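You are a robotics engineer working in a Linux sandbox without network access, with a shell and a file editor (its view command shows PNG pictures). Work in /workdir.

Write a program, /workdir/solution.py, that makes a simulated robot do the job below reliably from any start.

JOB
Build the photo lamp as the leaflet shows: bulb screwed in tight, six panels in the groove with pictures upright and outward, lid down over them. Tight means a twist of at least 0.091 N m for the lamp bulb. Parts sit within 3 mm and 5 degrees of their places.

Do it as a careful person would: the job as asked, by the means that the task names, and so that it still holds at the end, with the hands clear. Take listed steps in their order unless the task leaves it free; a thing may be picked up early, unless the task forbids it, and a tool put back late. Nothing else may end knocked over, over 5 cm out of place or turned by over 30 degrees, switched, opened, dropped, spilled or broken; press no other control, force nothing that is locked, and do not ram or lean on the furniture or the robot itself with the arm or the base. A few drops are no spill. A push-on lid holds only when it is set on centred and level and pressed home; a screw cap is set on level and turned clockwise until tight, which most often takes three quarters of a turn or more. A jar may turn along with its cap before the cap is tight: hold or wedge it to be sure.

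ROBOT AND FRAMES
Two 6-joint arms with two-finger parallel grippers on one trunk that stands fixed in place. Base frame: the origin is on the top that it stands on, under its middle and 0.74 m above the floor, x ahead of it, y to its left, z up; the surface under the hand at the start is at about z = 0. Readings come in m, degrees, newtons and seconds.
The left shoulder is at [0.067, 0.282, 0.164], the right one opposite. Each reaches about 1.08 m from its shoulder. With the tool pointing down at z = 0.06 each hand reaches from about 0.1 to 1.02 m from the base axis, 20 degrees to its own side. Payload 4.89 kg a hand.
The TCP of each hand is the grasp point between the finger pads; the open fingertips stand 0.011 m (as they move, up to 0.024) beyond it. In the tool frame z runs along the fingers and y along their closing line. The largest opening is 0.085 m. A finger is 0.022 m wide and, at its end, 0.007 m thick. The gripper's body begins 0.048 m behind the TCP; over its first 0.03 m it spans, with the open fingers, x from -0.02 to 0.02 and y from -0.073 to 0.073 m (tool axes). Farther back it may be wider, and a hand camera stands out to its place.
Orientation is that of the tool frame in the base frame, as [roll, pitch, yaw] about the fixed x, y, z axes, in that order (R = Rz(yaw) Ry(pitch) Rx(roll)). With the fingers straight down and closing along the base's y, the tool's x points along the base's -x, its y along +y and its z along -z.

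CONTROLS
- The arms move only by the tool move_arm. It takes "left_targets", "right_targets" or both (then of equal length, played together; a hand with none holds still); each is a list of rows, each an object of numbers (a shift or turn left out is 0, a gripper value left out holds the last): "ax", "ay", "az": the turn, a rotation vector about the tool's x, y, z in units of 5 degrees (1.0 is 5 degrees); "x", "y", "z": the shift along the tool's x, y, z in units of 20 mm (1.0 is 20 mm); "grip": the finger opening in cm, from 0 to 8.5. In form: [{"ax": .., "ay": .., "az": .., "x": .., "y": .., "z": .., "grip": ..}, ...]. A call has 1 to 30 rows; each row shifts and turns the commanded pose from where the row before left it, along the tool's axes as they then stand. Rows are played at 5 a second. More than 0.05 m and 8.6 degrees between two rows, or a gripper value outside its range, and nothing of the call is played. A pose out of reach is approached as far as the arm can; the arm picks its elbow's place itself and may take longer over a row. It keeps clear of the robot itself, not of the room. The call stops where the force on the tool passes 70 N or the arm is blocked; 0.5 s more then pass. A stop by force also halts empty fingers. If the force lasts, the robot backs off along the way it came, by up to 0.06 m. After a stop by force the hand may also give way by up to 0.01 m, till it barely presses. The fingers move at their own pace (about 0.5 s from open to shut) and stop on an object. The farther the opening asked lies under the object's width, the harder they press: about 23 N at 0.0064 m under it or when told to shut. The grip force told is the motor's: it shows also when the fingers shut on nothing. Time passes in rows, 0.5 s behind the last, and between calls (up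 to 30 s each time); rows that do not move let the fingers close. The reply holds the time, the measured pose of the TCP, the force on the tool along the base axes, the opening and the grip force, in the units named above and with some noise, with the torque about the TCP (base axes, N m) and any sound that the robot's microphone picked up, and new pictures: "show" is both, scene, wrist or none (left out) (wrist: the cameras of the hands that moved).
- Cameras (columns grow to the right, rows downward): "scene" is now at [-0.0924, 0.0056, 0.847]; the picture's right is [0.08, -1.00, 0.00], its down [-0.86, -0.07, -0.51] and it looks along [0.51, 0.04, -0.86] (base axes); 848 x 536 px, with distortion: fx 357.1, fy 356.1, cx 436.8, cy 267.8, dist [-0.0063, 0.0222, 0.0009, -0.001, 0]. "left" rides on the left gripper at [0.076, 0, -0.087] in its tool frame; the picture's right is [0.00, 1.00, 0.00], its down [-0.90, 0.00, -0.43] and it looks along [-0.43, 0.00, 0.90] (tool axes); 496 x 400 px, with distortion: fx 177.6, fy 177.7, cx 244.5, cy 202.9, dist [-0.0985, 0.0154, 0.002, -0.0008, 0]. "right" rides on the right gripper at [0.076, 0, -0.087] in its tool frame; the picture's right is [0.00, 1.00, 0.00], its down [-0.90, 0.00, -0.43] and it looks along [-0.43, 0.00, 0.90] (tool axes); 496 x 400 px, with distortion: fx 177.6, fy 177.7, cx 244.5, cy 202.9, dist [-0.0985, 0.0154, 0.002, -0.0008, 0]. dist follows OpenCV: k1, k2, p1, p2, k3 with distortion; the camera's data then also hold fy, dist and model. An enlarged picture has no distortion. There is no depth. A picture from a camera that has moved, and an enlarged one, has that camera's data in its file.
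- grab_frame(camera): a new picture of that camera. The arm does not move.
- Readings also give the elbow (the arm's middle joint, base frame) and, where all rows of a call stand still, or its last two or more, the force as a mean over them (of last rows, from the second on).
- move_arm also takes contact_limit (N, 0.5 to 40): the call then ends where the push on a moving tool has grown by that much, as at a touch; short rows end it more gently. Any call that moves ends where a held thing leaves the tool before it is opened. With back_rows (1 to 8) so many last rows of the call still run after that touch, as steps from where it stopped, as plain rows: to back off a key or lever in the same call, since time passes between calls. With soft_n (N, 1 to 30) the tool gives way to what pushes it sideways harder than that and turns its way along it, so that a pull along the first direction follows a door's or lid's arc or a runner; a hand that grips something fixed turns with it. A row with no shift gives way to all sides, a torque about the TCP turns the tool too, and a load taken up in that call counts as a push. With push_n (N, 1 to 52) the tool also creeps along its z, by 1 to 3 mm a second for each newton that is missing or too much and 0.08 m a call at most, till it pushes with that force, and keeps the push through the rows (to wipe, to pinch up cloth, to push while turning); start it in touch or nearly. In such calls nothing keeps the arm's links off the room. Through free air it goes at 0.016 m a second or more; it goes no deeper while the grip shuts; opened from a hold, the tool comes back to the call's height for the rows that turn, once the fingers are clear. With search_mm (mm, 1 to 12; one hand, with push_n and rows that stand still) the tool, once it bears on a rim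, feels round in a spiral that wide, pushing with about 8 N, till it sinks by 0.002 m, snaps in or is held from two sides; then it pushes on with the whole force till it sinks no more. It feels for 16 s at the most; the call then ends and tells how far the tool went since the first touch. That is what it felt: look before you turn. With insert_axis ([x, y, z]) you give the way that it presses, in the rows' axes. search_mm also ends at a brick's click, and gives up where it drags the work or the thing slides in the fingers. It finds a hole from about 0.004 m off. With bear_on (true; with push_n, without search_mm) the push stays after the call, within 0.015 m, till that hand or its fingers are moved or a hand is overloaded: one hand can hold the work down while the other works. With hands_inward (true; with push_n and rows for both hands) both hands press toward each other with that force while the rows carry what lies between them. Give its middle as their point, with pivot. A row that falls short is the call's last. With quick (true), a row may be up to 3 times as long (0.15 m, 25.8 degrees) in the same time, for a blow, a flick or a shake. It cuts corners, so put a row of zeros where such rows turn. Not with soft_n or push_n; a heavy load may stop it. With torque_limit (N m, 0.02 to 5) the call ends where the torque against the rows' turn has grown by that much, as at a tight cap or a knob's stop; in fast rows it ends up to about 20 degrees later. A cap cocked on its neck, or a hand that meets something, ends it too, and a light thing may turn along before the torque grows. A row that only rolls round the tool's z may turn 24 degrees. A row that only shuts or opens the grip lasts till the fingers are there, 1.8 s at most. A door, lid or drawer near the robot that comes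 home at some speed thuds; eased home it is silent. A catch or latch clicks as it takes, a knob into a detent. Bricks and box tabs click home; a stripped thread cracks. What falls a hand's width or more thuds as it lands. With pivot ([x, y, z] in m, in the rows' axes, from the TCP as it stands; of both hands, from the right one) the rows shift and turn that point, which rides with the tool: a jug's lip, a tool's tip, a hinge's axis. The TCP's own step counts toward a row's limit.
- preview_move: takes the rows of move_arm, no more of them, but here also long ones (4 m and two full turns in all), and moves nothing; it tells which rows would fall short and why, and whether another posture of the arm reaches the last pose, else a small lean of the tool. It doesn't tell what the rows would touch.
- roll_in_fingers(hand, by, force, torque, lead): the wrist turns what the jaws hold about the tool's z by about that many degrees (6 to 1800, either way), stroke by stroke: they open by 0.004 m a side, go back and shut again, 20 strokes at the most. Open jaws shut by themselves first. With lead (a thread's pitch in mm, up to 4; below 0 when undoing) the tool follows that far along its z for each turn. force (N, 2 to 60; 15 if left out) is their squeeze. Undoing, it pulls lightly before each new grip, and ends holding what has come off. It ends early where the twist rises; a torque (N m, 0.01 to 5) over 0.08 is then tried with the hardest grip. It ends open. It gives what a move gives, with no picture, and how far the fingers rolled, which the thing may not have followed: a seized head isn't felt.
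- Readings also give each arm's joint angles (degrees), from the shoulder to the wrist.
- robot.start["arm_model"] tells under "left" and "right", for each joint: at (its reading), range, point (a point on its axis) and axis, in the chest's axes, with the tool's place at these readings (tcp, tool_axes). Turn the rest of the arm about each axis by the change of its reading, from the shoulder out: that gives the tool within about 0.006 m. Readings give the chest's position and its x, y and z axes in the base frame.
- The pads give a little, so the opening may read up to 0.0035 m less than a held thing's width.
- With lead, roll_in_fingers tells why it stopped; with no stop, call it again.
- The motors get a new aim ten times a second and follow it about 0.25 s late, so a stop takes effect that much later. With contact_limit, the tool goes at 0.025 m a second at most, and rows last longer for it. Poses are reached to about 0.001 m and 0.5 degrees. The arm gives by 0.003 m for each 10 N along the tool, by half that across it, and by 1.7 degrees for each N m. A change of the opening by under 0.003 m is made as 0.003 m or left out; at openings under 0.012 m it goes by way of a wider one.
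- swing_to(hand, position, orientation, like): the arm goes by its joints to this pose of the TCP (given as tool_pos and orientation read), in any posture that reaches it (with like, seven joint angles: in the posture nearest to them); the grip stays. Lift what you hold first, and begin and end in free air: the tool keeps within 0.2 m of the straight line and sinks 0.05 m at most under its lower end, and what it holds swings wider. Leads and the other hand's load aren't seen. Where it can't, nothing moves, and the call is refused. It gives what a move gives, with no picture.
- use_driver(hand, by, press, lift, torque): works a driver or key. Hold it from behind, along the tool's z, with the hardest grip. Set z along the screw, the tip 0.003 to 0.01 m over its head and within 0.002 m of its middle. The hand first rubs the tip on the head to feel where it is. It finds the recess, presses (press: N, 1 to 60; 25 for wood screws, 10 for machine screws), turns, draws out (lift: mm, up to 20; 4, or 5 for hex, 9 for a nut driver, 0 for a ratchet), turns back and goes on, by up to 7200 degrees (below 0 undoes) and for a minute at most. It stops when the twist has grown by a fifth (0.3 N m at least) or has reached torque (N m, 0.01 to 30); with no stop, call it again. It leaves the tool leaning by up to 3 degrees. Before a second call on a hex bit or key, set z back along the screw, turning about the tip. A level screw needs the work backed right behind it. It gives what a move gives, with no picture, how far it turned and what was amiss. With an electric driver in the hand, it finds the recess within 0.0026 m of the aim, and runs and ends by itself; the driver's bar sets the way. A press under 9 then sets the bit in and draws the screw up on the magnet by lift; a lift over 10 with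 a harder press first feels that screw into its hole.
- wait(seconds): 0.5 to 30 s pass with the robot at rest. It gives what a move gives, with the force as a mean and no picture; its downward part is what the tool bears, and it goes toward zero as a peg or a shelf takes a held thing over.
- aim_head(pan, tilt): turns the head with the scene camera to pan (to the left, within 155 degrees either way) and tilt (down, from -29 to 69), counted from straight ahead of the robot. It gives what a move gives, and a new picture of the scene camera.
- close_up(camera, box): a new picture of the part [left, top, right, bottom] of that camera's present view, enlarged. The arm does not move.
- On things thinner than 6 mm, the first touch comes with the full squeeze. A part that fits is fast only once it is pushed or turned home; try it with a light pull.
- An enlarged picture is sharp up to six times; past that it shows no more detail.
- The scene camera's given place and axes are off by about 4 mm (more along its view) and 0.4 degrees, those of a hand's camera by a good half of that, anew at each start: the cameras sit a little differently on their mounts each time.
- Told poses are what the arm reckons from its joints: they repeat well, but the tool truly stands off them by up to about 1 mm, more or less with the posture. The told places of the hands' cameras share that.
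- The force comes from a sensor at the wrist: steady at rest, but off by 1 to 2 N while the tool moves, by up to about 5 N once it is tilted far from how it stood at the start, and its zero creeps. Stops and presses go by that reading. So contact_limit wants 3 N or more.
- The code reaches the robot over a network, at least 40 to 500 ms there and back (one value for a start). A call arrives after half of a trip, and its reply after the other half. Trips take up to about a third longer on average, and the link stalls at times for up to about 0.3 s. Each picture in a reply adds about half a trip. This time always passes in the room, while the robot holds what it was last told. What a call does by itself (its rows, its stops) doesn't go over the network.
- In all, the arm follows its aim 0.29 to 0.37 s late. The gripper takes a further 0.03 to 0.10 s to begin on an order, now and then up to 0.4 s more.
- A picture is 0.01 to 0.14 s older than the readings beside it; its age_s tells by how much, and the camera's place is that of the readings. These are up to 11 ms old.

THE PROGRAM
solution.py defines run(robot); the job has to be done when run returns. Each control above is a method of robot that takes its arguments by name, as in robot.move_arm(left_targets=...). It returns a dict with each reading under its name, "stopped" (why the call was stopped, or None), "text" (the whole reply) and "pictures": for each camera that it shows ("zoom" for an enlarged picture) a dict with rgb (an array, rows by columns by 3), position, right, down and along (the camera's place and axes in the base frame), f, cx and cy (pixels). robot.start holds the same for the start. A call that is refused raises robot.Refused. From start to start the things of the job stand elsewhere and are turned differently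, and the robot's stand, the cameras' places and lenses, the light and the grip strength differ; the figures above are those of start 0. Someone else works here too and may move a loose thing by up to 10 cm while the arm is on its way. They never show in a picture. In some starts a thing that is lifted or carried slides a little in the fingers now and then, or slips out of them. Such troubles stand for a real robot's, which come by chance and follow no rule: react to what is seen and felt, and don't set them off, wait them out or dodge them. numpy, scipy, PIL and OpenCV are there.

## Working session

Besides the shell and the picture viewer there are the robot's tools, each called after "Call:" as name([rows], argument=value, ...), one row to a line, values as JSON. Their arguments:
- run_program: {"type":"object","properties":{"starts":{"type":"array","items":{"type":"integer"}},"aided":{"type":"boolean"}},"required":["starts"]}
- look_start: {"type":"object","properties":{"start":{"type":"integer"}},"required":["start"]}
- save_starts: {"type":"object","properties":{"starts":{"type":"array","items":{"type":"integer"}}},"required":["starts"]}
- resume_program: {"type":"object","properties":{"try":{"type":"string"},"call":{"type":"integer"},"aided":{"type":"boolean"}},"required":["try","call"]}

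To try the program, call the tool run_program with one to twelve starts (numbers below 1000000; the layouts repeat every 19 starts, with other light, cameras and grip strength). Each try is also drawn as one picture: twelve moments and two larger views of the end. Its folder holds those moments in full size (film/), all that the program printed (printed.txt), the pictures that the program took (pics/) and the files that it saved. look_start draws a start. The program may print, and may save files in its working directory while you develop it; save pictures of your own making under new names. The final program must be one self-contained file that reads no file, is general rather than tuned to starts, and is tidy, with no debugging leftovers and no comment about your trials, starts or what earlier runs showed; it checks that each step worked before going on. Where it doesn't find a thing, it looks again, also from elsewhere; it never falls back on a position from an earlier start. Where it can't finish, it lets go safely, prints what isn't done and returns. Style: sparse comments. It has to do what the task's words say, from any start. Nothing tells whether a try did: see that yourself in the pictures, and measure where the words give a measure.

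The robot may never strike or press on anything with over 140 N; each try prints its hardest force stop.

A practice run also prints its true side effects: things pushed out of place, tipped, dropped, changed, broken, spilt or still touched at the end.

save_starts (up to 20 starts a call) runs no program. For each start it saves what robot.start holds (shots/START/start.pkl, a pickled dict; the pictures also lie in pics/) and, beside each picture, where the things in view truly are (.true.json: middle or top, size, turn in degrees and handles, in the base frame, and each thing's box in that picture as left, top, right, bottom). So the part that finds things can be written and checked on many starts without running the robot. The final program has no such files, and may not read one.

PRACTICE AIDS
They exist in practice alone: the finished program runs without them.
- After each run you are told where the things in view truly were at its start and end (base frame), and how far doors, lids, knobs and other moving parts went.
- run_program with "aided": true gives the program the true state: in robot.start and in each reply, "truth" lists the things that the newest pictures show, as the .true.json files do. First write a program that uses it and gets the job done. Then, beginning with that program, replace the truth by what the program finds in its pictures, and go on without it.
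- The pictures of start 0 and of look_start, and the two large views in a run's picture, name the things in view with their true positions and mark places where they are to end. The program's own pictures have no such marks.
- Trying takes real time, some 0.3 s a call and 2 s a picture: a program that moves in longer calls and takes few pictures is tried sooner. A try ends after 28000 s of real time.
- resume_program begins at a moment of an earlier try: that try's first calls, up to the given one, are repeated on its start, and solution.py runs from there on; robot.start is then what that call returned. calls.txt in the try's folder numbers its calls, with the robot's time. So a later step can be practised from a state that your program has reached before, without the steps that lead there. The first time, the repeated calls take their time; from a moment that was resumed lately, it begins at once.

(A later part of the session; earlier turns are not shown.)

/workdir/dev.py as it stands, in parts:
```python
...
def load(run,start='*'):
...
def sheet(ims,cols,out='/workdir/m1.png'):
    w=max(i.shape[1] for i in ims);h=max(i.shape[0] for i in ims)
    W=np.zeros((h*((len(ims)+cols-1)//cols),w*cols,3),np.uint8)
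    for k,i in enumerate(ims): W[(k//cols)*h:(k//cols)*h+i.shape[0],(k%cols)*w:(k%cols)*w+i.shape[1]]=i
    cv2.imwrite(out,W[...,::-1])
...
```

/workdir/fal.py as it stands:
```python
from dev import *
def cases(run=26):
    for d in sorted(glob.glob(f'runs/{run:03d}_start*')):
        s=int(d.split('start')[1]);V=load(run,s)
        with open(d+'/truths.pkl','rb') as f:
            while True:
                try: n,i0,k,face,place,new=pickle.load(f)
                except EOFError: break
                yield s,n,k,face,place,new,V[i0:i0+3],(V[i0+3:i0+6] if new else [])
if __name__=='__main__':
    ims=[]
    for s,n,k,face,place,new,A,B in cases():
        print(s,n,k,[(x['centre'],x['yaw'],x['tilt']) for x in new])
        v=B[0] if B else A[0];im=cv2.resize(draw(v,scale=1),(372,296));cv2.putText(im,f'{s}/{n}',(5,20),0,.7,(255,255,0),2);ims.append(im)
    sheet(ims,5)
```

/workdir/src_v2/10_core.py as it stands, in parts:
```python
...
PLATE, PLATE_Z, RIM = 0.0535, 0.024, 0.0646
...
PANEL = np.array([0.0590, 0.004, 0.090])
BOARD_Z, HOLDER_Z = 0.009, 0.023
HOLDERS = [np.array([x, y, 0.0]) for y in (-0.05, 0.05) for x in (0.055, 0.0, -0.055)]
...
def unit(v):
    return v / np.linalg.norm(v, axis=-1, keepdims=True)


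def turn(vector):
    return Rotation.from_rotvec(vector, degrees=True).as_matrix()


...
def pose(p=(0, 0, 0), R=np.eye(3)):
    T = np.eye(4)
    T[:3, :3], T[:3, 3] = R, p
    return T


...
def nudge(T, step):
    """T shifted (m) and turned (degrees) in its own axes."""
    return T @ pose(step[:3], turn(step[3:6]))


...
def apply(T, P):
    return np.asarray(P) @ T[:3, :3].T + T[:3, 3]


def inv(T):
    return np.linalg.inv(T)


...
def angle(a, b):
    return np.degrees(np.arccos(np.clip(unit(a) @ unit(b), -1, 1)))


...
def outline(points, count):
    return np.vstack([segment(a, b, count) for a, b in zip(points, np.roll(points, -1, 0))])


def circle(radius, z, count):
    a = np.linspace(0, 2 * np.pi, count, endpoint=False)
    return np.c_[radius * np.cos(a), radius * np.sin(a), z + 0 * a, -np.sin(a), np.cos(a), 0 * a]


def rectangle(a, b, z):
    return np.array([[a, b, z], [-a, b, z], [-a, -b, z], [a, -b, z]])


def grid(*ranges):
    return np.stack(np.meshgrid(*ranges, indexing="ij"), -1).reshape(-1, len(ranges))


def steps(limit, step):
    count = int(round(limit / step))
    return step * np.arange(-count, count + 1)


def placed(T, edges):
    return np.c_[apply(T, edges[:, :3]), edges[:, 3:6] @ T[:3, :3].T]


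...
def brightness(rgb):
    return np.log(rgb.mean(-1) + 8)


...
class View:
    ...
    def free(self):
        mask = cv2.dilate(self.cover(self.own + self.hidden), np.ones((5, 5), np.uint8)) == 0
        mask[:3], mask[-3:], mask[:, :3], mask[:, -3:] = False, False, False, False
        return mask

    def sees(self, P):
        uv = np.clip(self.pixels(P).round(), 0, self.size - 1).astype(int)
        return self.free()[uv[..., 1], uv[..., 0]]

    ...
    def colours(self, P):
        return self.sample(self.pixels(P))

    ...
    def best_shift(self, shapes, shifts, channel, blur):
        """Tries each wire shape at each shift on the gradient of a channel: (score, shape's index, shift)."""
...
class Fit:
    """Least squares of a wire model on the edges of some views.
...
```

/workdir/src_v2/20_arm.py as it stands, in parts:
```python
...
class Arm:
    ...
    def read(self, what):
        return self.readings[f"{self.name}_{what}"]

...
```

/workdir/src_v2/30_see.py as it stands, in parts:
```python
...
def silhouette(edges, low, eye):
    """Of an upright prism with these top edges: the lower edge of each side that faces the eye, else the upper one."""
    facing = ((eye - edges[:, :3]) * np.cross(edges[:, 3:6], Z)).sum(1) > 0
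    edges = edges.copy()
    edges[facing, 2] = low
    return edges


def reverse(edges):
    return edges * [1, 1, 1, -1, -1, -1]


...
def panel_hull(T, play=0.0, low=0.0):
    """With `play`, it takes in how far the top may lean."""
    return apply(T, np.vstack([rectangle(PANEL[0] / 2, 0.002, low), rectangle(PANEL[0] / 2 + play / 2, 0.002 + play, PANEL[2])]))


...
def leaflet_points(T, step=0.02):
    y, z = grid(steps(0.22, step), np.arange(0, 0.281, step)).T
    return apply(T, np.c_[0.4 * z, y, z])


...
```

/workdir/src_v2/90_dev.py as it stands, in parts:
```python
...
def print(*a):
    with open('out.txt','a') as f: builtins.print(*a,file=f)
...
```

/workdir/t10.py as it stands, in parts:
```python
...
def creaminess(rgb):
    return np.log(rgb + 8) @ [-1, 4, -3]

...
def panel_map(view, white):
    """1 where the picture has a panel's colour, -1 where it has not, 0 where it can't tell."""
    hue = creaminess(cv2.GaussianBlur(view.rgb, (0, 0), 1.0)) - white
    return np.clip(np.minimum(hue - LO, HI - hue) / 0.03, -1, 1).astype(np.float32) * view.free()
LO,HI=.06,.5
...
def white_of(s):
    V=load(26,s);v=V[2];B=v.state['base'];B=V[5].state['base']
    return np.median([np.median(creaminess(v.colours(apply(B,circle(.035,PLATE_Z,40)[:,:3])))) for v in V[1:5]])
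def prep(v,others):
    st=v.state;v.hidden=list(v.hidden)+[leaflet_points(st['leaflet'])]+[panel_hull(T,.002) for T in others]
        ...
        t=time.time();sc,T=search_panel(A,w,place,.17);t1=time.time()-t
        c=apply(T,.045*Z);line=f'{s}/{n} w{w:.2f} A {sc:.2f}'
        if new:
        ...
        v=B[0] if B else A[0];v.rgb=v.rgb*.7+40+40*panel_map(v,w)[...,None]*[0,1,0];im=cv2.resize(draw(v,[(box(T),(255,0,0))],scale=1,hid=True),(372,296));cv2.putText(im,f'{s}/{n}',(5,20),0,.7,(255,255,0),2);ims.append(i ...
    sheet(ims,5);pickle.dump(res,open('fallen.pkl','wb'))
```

View /workdir/m1.png

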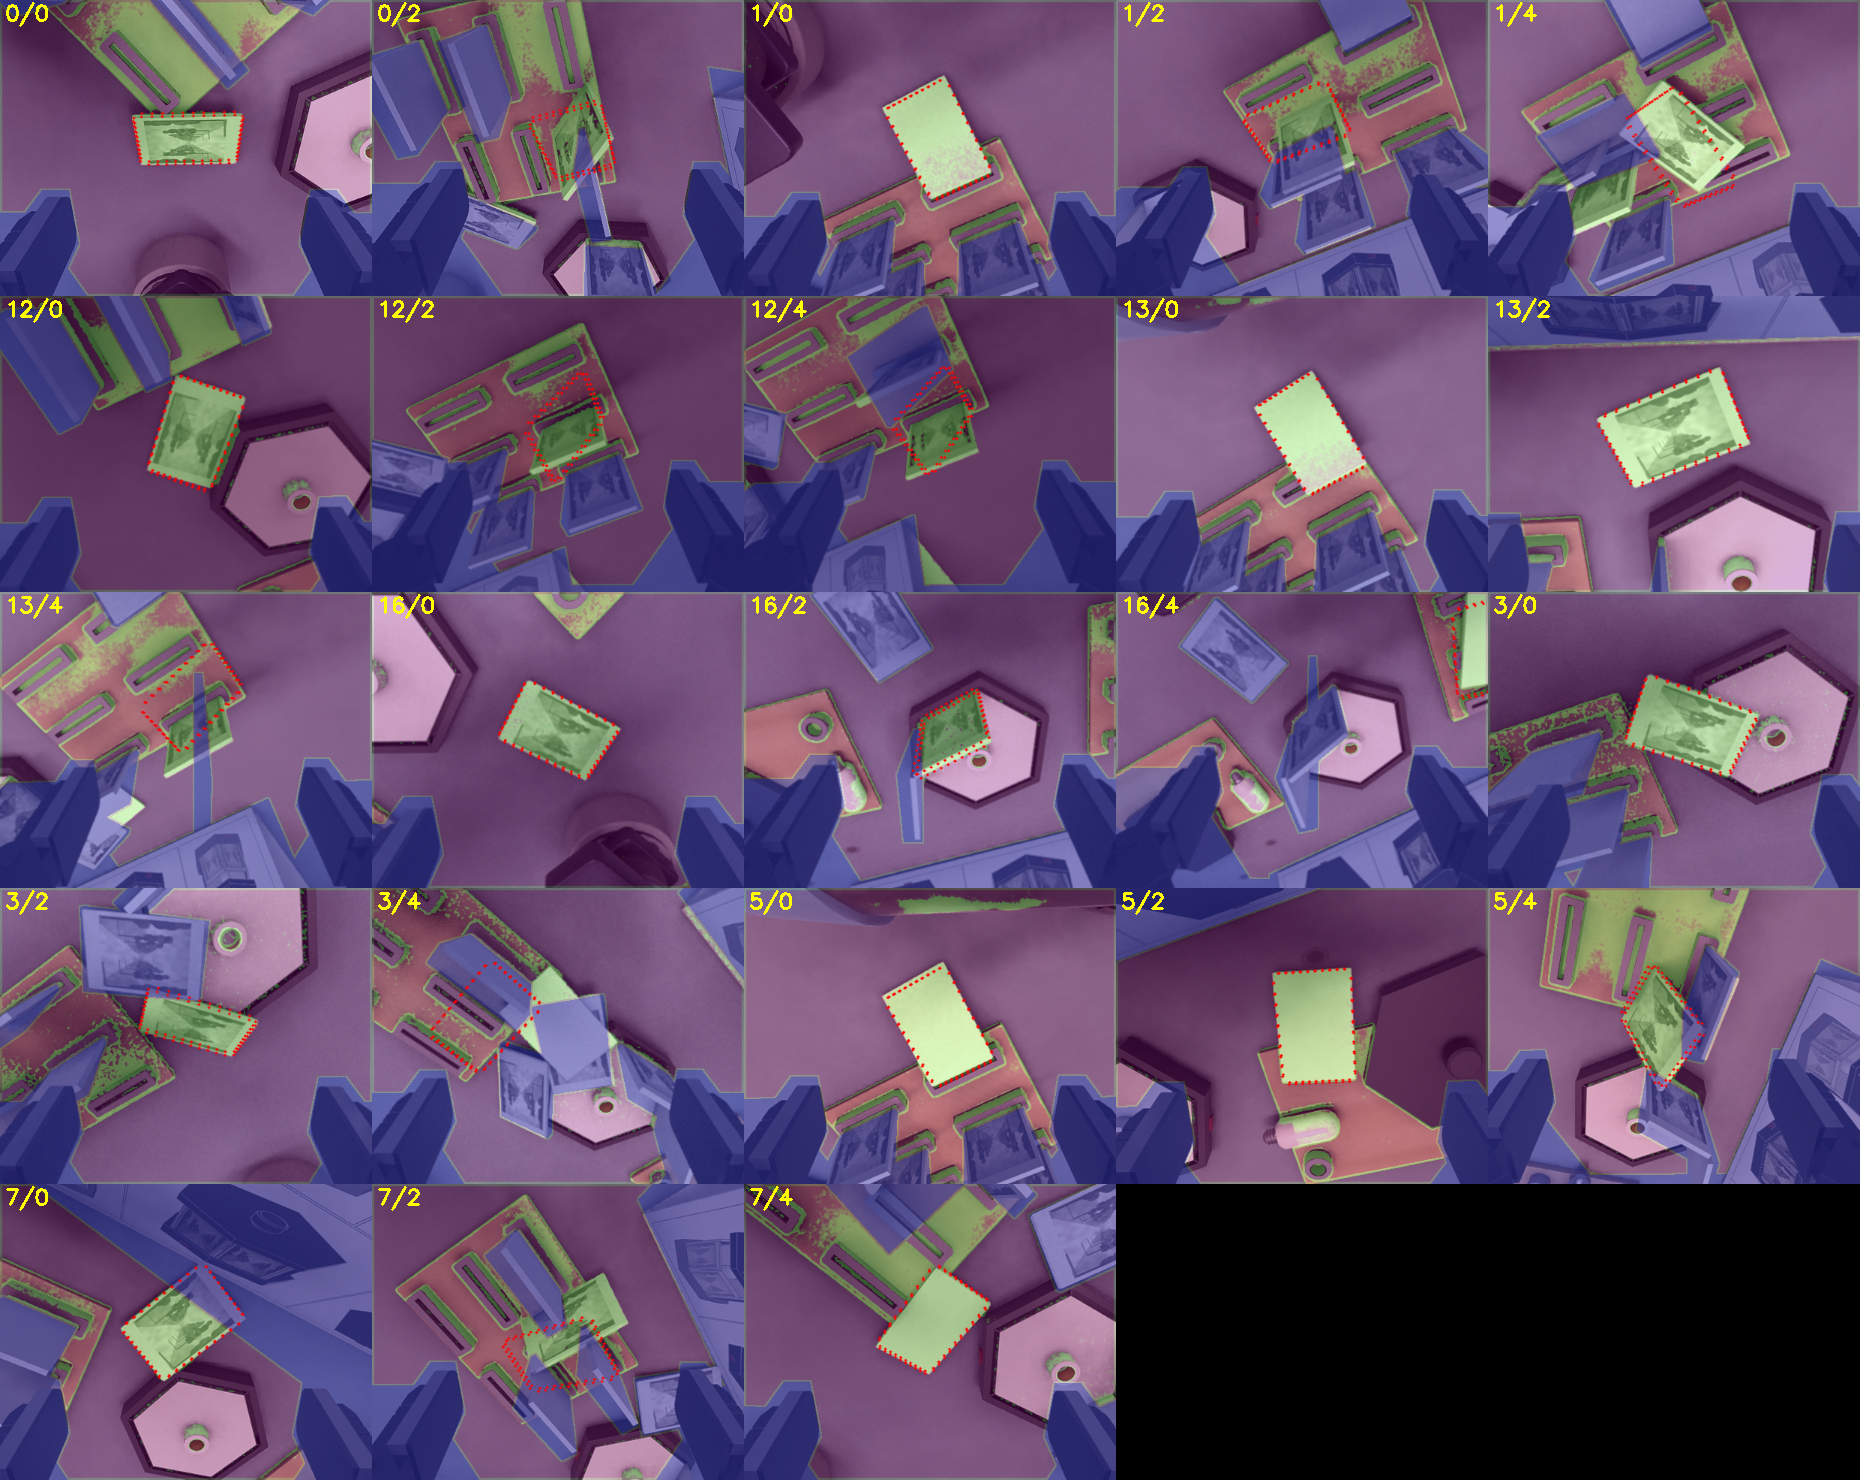

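```bash
cd /workdir && cat > t11.py <<'E'
from t10 import *
res=pickle.load(open('fallen.pkl','rb'))
def f(rgb):
    l=np.log(rgb+8);return np.stack([l[...,0]-l[...,2],l[...,1]-(l[...,0]+l[...,2])/2,rgb.mean(-1)/1000],-1)
def pc(x,k): return np.percentile(x[:,k],[5,50,95]).round(2) if len(x)>5 else None
for s,n,k,face,place,new,A,B in cases():
    if (s,n) not in ((0,0),(1,0),(12,0),(13,0),(13,2),(16,0),(3,0),(5,0),(5,2),(5,4),(7,4),(16,2)): continue
    V=load(26,s);Bs=V[5].state['base']
    w=np.median(np.vstack([f(v.colours(apply(Bs,circle(.035,PLATE_Z,40)[:,:3]))) for v in V[1:5]]),0)*[1,1,0]
    G={'panel':[],'wood':[],'hold':[],'plate':[]}
    for v in A+B:
        v.hidden=list(v.hidden)+[leaflet_points(v.state['leaflet'])];v.rgb=cv2.GaussianBlur(v.rgb,(0,0),1.)
        D=v.state['board'];T=res[s,n]
        P=apply(T,grid(steps(.024,.004),[0],np.arange(.006,.085,.004)));G['panel'].append(f(v.colours(P))[v.sees(P)]-w)
        v.hidden.append(panel_hull(T,.003))
        for nm,P in (('wood',apply(D,grid([-.0275,.0275],steps(.09,.005),[BOARD_Z]))),('plate',apply(Bs,circle(.035,PLATE_Z,40)[:,:3])),('hold',apply(D,np.vstack([outline(rectangle(.0065,.033,HOLDER_Z)+h,5)[:,:3] for h in HOLDERS])))):
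            G[nm].append(f(v.colours(P))[v.sees(P)]-w)
    print(s,n,*[f'{k} h{pc(np.vstack(x),0)} g{np.percentile(np.vstack(x)[:,1]*10,[10,50,90]).round(2)}'.replace('  ',' ').replace('0.','.') for k,x in G.items()])
E
python t11.py
```

```text
0 0 panel h[.06 .09 .18] g[.13 .18 .27] wood h[.3 .37 .43] g[.23 .35 .48] hold h[-.06 -.04 .05] g[-.12 -.05 .02] plate h[-.03 -.01 -. ] g[-.02 .01 .04]
1 0 panel h[.02 .06 .06] g[.14 .17 .19] wood h[.3 .34 .39] g[.36 .44 .53] hold h[-.06 -.04 .02] g[-.09 -.04 -. ] plate h[-.03 -.02 -.02] g[.03 .05 .07]
12 0 panel h[.05 .08 .16] g[.14 .18 .24] wood h[.32 .38 .45] g[.23 .35 .42] hold h[-.06 -.02 .14] g[-.12 -.05 .02] plate h[-.03 -.01 -. ] g[-.  .03 .05]
13 0 panel h[.03 .06 .06] g[.13 .16 .18] wood h[.3 .34 .39] g[.32 .42 .49] hold h[-.06 -.04 .02] g[-.07 -.04 -.01] plate h[-.08 -.07 -.05] g[-.16 -.11 -. ]
13 2 panel h[.06 .09 .15] g[.13 .17 .24] wood h[.33 .4 .46] g[.29 .43 .57] hold h[-.06 -.02 .11] g[-.08 -.03 .09] plate h[-.04 -.01 . ] g[-.01 .02 .05]
16 0 panel h[.05 .08 .15] g[.11 .17 .23] wood h[.34 .38 .42] g[.24 .32 .4 ] hold h[-.06 -.03 .12] g[-.13 -.06 .05] plate h[-.03 -.  . ] g[-.02 .01 .05]
16 2 panel h[.04 .06 .11] g[.09 .16 .28] wood h[.35 .38 .43] g[.3 .38 .49] hold h[-.06 -.03 .1 ] g[-.14 -.07 .01] plate h[-.02 -.  .01] g[.01 .04 .07]
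3 0 panel h[.06 .08 .15] g[.12 .18 .27] wood h[.31 .39 .46] g[.22 .36 .5 ] hold h[-.06 -.03 .08] g[-.15 -.05 .06] plate h[-.01 -.  . ] g[-.01 .03 .06]
5 0 panel h[.01 .06 .06] g[.13 .16 .19] wood h[.3 .34 .38] g[.34 .42 .5 ] hold h[-.06 -.05 .01] g[-.08 -.05 -.01] plate h[-.1 -.08 -.07] g[.24 .31 .37]
5 2 panel h[.04 .06 .09] g[.1 .15 .19] wood h[.33 .42 .47] g[.3 .42 .53] hold h[-.07 -.02 .15] g[-.08 -.03 .1 ] plate h[-.02 -.01 . ] g[-.01 .02 .05]
5 4 panel h[.06 .1 .2 ] g[.14 .21 .3 ] wood h[.32 .37 .44] g[.31 .37 .48] hold h[-.07 -.04 .12] g[-.12 -.07 .02] plate h[-.02 -.  . ] g[-.01 .02 .05]
7 4 panel h[.05 .06 .06] g[.12 .15 .19] wood h[.32 .37 .43] g[.22 .38 .47] hold h[-.06 -.03 .09] g[-.11 -.06 -.01] plate h[-.02 -.  . ] g[.02 .05 .08]
```

```bash
cd /workdir && python - <<'E'
s=open('t10.py').read()
s=s.replace("""    hue = creaminess(cv2.GaussianBlur(view.rgb, (0, 0), 1.0)) - white
    return np.clip(np.minimum(hue - LO, HI - hue) / 0.03, -1, 1).astype(np.float32) * view.free()""","""    tint = np.log(cv2.GaussianBlur(view.rgb, (0, 0), 1.0) + 8) - np.log(white + 8)
    warm, wooden = tint @ [-1, 4, -3] - 0.05, tint @ [1, 0, -1] - 0.25
    return np.clip(np.minimum(warm, -wooden) / 0.03, -1, 1).astype(np.float32) * view.free()""")
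s=s.replace("return np.median([np.median(creaminess(v.colours(apply(B,circle(.035,PLATE_Z,40)[:,:3])))) for v in V[1:5]])","return np.median(np.vstack([v.colours(apply(B,circle(.035,PLATE_Z,40)[:,:3])) for v in V[1:5]]),0)")
s=s.replace(" w{w:.2f}","")
open('t10.py','w').write(s)
E
python t10.py
```

```text
0/0 A 0.78 err [-0.  0. -4.] B 0.87 err [ 0.1 -1.  -1.4] tilt 89 true 90 n1 1.0s
0/2 A 0.14 err [1. 0. 4.] B 0.20 err [ 0.8 -0.4  0.6] tilt 10 true 10 n1 1.0s
1/0 A 0.97 err [ 4. -0.  2.] B 0.88 err [ 0.1 -0.8  1.2] tilt 74 true 106 n1 1.0s
1/2 A 0.16 err [ 1. -1. -0.] B 0.15 err [ 0.9 -1.7  2.3] tilt 17 true 16 n1 1.0s
1/4 A 0.35 err [  3. -11.  20.] B 0.72 err [ 0.6 -0.4  2.9] tilt 90 true 90 n3 1.0s
12/0 A 0.89 err [ 1. -0.  1.] B 0.85 err [0.2 0.3 4.2] tilt 89 true 90 n1 0.9s
12/2 A 0.30 err [0. 1. 7.] B 0.29 err [0.  0.4 2.2] tilt 3 true 4 n1 1.0s
12/4 A 0.29 err [ 212. -131.   -3.] B 0.05 err [ 201.5 -130.6  -18.2] tilt 75 true 5 n1 0.9s
13/0 A 0.92 err [ 3.  1. -1.] B 0.82 err [0.7 0.2 0.3] tilt 71 true 108 n1 0.9s
13/2 A 0.89 err [ 0. -0. -0.] B 0.91 err [ 0.2 -0.4  0.1] tilt 90 true 90 n1 0.9s
13/4 A 0.21 err [  66. -172.  -48.] B 0.11 err [  65.4 -172.3  -51.1] tilt 89 true 1 n2 0.9s
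16/0 A 0.80 err [-0. -0. -0.] B 0.89 err [-0.7  0.  -0.2] tilt 90 true 90 n1 1.0s
16/2 A 0.19 err [ 2. -1. -2.] B 0.26 err [ 1.1 -0.1  1.7] tilt 1 true 3 n1 0.9s
16/4 A 1.07 err [ 25. 179. -39.] B 0.38 err [ 23.6 178.4 -42.9] tilt 89 true 3 n2 1.0s
3/0 A 1.10 err [ 0. -1.  4.] B 0.91 err [-0.4 -0.5  1.8] tilt 89 true 90 n1 1.0s
3/2 A 0.74 err [ 1. -1. -2.] B 0.76 err [ 0.7 -0.2 -0.5] tilt 89 true 90 n1 1.1s
3/4 A 0.32 err [-3.  1.  8.] B 0.25 err [-0.7  0.4  2.7] tilt 84 true 94 n1 1.0s
5/0 A 0.96 err [2. 1. 2.] B 0.89 err [-0.7 -0.   0.9] tilt 74 true 106 n1 1.0s
5/2 A 0.78 err [-3.  1.  2.] B 0.91 err [-1.   0.5  1.1] tilt 82 true 98 n1 1.0s
5/4 A 0.48 err [-0. -1. -4.] B 0.34 err [-1.6 -0.5  0.5] tilt 26 true 26 n1 0.9s
7/0 A 0.89 err [ 1. -1. -1.] B 0.79 err [ 0.7 -1.   0.5] tilt 83 true 97 n1 1.0s
7/2 A 0.31 err [-1. -2.  1.] B 0.34 err [ 1.  -1.4 -0.1] tilt 88 true 90 n1 0.9s
7/4 A 0.91 err [ 0. -1. -2.] B 0.91 err [ 0.1 -1.1  0.5] tilt 88 true 91 n1 1.0s
```

```bash
cd /workdir && cat > t11.py <<'E'
from t10 import *
res=pickle.load(open('fallen.pkl','rb'))
PANEL_EDGES = outline(rectangle(PANEL[0] / 2, PANEL[2] / 2, 0.002), 16)
def fit_panel(views, T, slack=(0.002,)*3+(2,)*3, reaches=(5,3,2)):
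    lying = pose(PANEL[2] / 2 * Z, turn(90 * X))
    def shape(view):
        face = T @ lying
        face = face @ pose(R=turn(180 * Y * (apply(inv(face), view.eye)[2] < 0)))
        return placed(inv(T @ lying) @ face, silhouette(PANEL_EDGES, -0.002, apply(inv(face), view.eye)))
    shapes = {id(view): shape(view) for view in views}
    fit = Fit(views, lambda x, view: (placed(nudge(T @ lying, x), shapes[id(view)]), 0), slack, reaches)
    return nudge(T @ lying, fit.x) @ inv(lying), fit
if __name__=='__main__':
  ims=[];done={};out={}
  for s,n,k,face,place,new,A,B in cases():
    oth=done.setdefault(s,[])
    for v in A+B: prep(v,oth)
    T=res[s,n];c0=np.array(new[0]['centre']);oth.append(T)
    if np.linalg.norm(apply(T,.045*Z)-c0)>.02: continue
    T2,fit=fit_panel(B,T);out[s,n]=T2
    print(s,n,((apply(T,.045*Z)-c0)*1000).round(1),((apply(T2,.045*Z)-c0)*1000).round(1),round(angle(T2[:3,2],np.sign(T2[2,2])*Z),1),new[0]['tilt'],round(fit.share,2),fit.count)
    v=max(B,key=lambda v:abs(unit(apply(inv(T2),v.eye))[1]));sd=np.sign(apply(inv(T2),v.eye)[1])
    P=apply(T2,grid([0.],[.002*sd],[0.])[0]+np.stack(np.broadcast_arrays(sd*steps(.034,.0005)[None,:],0,(.045+steps(.05,.0005))[:,None]),-1))
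    ims.append(np.clip(v.colours(P)*1.2,0,255).astype(np.uint8))
  sheet(ims,10);pickle.dump(out,open('fallen2.pkl','wb'))
E
python t11.py
```

```text
0 0 [ 0.1 -1.  -1.4] [-0.1 -1.2 -0.9] 89.8 90 0.88 169
0 2 [ 0.8 -0.4  0.6] [ 1.5 -1.7 -0.2] 8.0 10 0.65 91
1 0 [ 0.1 -0.8  1.2] [-0.5 -0.5  0.7] 73.1 106 0.89 171
1 2 [ 0.9 -1.7  2.3] [-0.6 -4.4  2.3] 16.1 16 0.68 63
1 4 [ 0.6 -0.4  2.9] [ 0.2 -0.5  0.7] 89.5 90 0.75 128
12 0 [0.2 0.3 4.2] [ 0.1 -0.8 -0.4] 88.6 90 0.72 139
12 2 [0.  0.4 2.2] [0.3 0.4 0.2] 4.0 4 0.63 121
13 0 [0.7 0.2 0.3] [0.1 0.7 0.6] 70.4 108 0.74 142
13 2 [ 0.2 -0.4  0.1] [-0.2 -0.4  0.5] 89.9 90 0.74 142
16 0 [-0.7  0.  -0.2] [-0.5  0.6  0.1] 89.5 90 0.92 176
16 2 [ 1.1 -0.1  1.7] [0.9 0.7 0.7] 1.5 3 0.72 91
3 0 [-0.4 -0.5  1.8] [ 0.1 -0.   0.5] 89.9 90 0.79 152
3 2 [ 0.7 -0.2 -0.5] [ 0.3 -0.5 -0.4] 89.0 90 0.71 114
3 4 [-0.7  0.4  2.7] [ 0.1 -0.6  2.4] 85.0 94 0.9 73
5 0 [-0.7 -0.   0.9] [-1.6  0.5  0.2] 73.1 106 0.7 135
5 2 [-1.   0.5  1.1] [-1.1  0.4  0.6] 81.3 98 0.74 142
5 4 [-1.6 -0.5  0.5] [-1.1 -0.4 -0.5] 26.0 26 0.79 104
7 0 [ 0.7 -1.   0.5] [ 0.8 -1.4  0.2] 82.6 97 0.86 130
7 2 [ 1.  -1.4 -0.1] [ 1.1 -1.4  0.1] 89.7 90 0.79 119
7 4 [ 0.1 -1.1  0.5] [ 0.2 -1.7  0.1] 88.7 91 0.76 145
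```

View /workdir/m1.png

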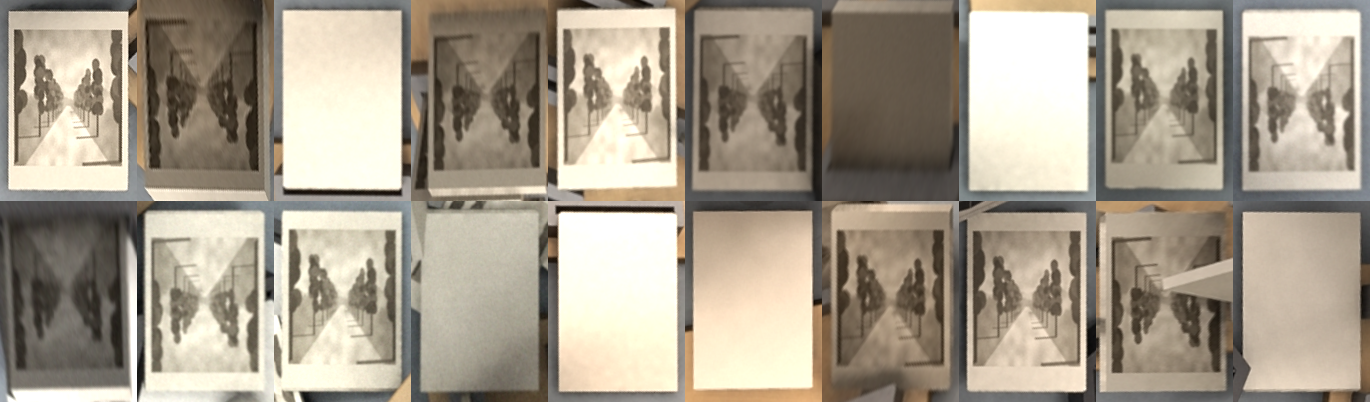

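```bash
cd /workdir && cat > t12.py <<'E'
from t11 import *
res=pickle.load(open('fallen2.pkl','rb'))
def picture_on(view,T,L=.0342,W=.0265):
    side=np.sign(apply(inv(T),view.eye)[1])
    face=T@pose([0,.002*side,.045],turn(-90*side*X))
    E=placed(face,reverse(outline(rectangle(W,L,0),16)))
    sh=steps(.004,.0002)[:,None]*T[:3,2]
    sc,_,d=view.best_shift([E],sh,brightness,1.2)
    P=apply(face,grid(steps(.022,.002),steps(.028,.002),[0.]))
    seen=view.sees(P);b=brightness(view.colours(P))
    up=(P-face[:3,3])@T[:3,2]
    tree=-(np.mean(b[seen&(up>.006)&(up<.022)])-np.mean(b[seen&(up<-.006)&(up>-.022)])) if seen.mean()>.7 else 0
    return sc,d@T[:3,2]*1000,abs(unit(apply(inv(face),view.eye))[2]),tree
done={}
for s,n,k,face,place,new,A,B in cases():
    oth=done.setdefault(s,[])
    for v in A+B: prep(v,oth)
    if (s,n) not in res: continue
    T=res[s,n];oth.append(T)
    print(s,n,' | '.join('%.2f %4.1f c%.1f t%.2f'%picture_on(v,T) for v in B))
E
python t12.py
```

```text
0 0 0.76 -1.8 c0.7 t-0.16 | 0.74 -1.6 c0.9 t-0.18 | 0.74 -1.2 c0.9 t-0.11
0 2 0.26  1.8 c0.4 t-0.07 | -0.06 -4.0 c0.3 t0.00 | 0.18  0.2 c0.3 t-0.19
1 0 0.02 -0.6 c1.0 t-0.07 | 0.01 -0.6 c0.8 t-0.00 | 0.02 -1.8 c0.9 t-0.14
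1 2 -0.08  1.6 c0.6 t0.00 | 0.12 -1.4 c0.1 t0.00 | 0.17  4.0 c0.2 t0.12
1 4 0.71 -1.8 c0.9 t0.01 | 0.69 -2.2 c0.9 t-0.14 | 0.52 -2.0 c0.9 t0.03
12 0 0.74  1.4 c0.9 t0.07 | 0.55  1.2 c0.9 t0.11 | 0.70  1.4 c0.9 t0.08
12 2 0.57  1.2 c0.4 t0.07 | 0.18  1.4 c0.4 t0.08 | -0.22  3.8 c0.1 t0.14
13 0 -0.00  3.2 c1.0 t0.07 | 0.01  0.4 c0.7 t-0.01 | 0.04  0.8 c0.8 t0.16
13 2 0.66 -1.8 c0.9 t-0.11 | 0.71 -1.8 c0.9 t-0.01 | 0.73 -1.4 c0.9 t-0.06
16 0 0.73  2.0 c0.9 t0.17 | 0.73  1.6 c0.9 t0.16 | 0.73  1.8 c0.9 t0.17
16 2 0.22  0.8 c0.4 t-0.08 | 0.15 -3.2 c0.4 t-0.21 | -0.05 -2.6 c0.0 t0.00
3 0 0.71  2.2 c0.9 t-0.08 | 0.75  1.8 c0.9 t0.05 | 0.74  1.8 c0.9 t0.04
3 2 0.70 -2.0 c0.6 t0.10 | 0.62 -1.4 c0.8 t-0.23 | 0.63 -2.4 c0.9 t-0.10
3 4 -0.02 -3.8 c0.9 t0.00 | -0.05  3.6 c0.9 t0.00 | -0.04 -3.0 c0.9 t0.00
5 0 -0.00  3.0 c1.0 t0.09 | 0.02  1.2 c0.8 t-0.00 | 0.04  0.4 c0.9 t0.19
5 2 -0.03  2.2 c1.0 t-0.15 | 0.09  3.8 c0.9 t-0.04 | 0.03 -3.2 c0.9 t-0.11
5 4 0.47 -0.8 c0.6 t0.01 | -0.22 -4.0 c0.0 t0.00 | 0.44 -1.6 c0.6 t-0.05
7 0 0.50 -1.4 c1.0 t-0.13 | 0.77 -1.4 c0.8 t-0.14 | 0.75 -1.4 c0.8 t-0.07
7 2 0.54  1.4 c0.7 t0.00 | 0.03 -2.4 c0.0 t0.00 | 0.63  2.2 c0.4 t-0.11
7 4 -0.06 -3.2 c0.8 t0.01 | -0.04 -1.0 c1.0 t0.00 | -0.08 -4.0 c0.9 t-0.05
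```

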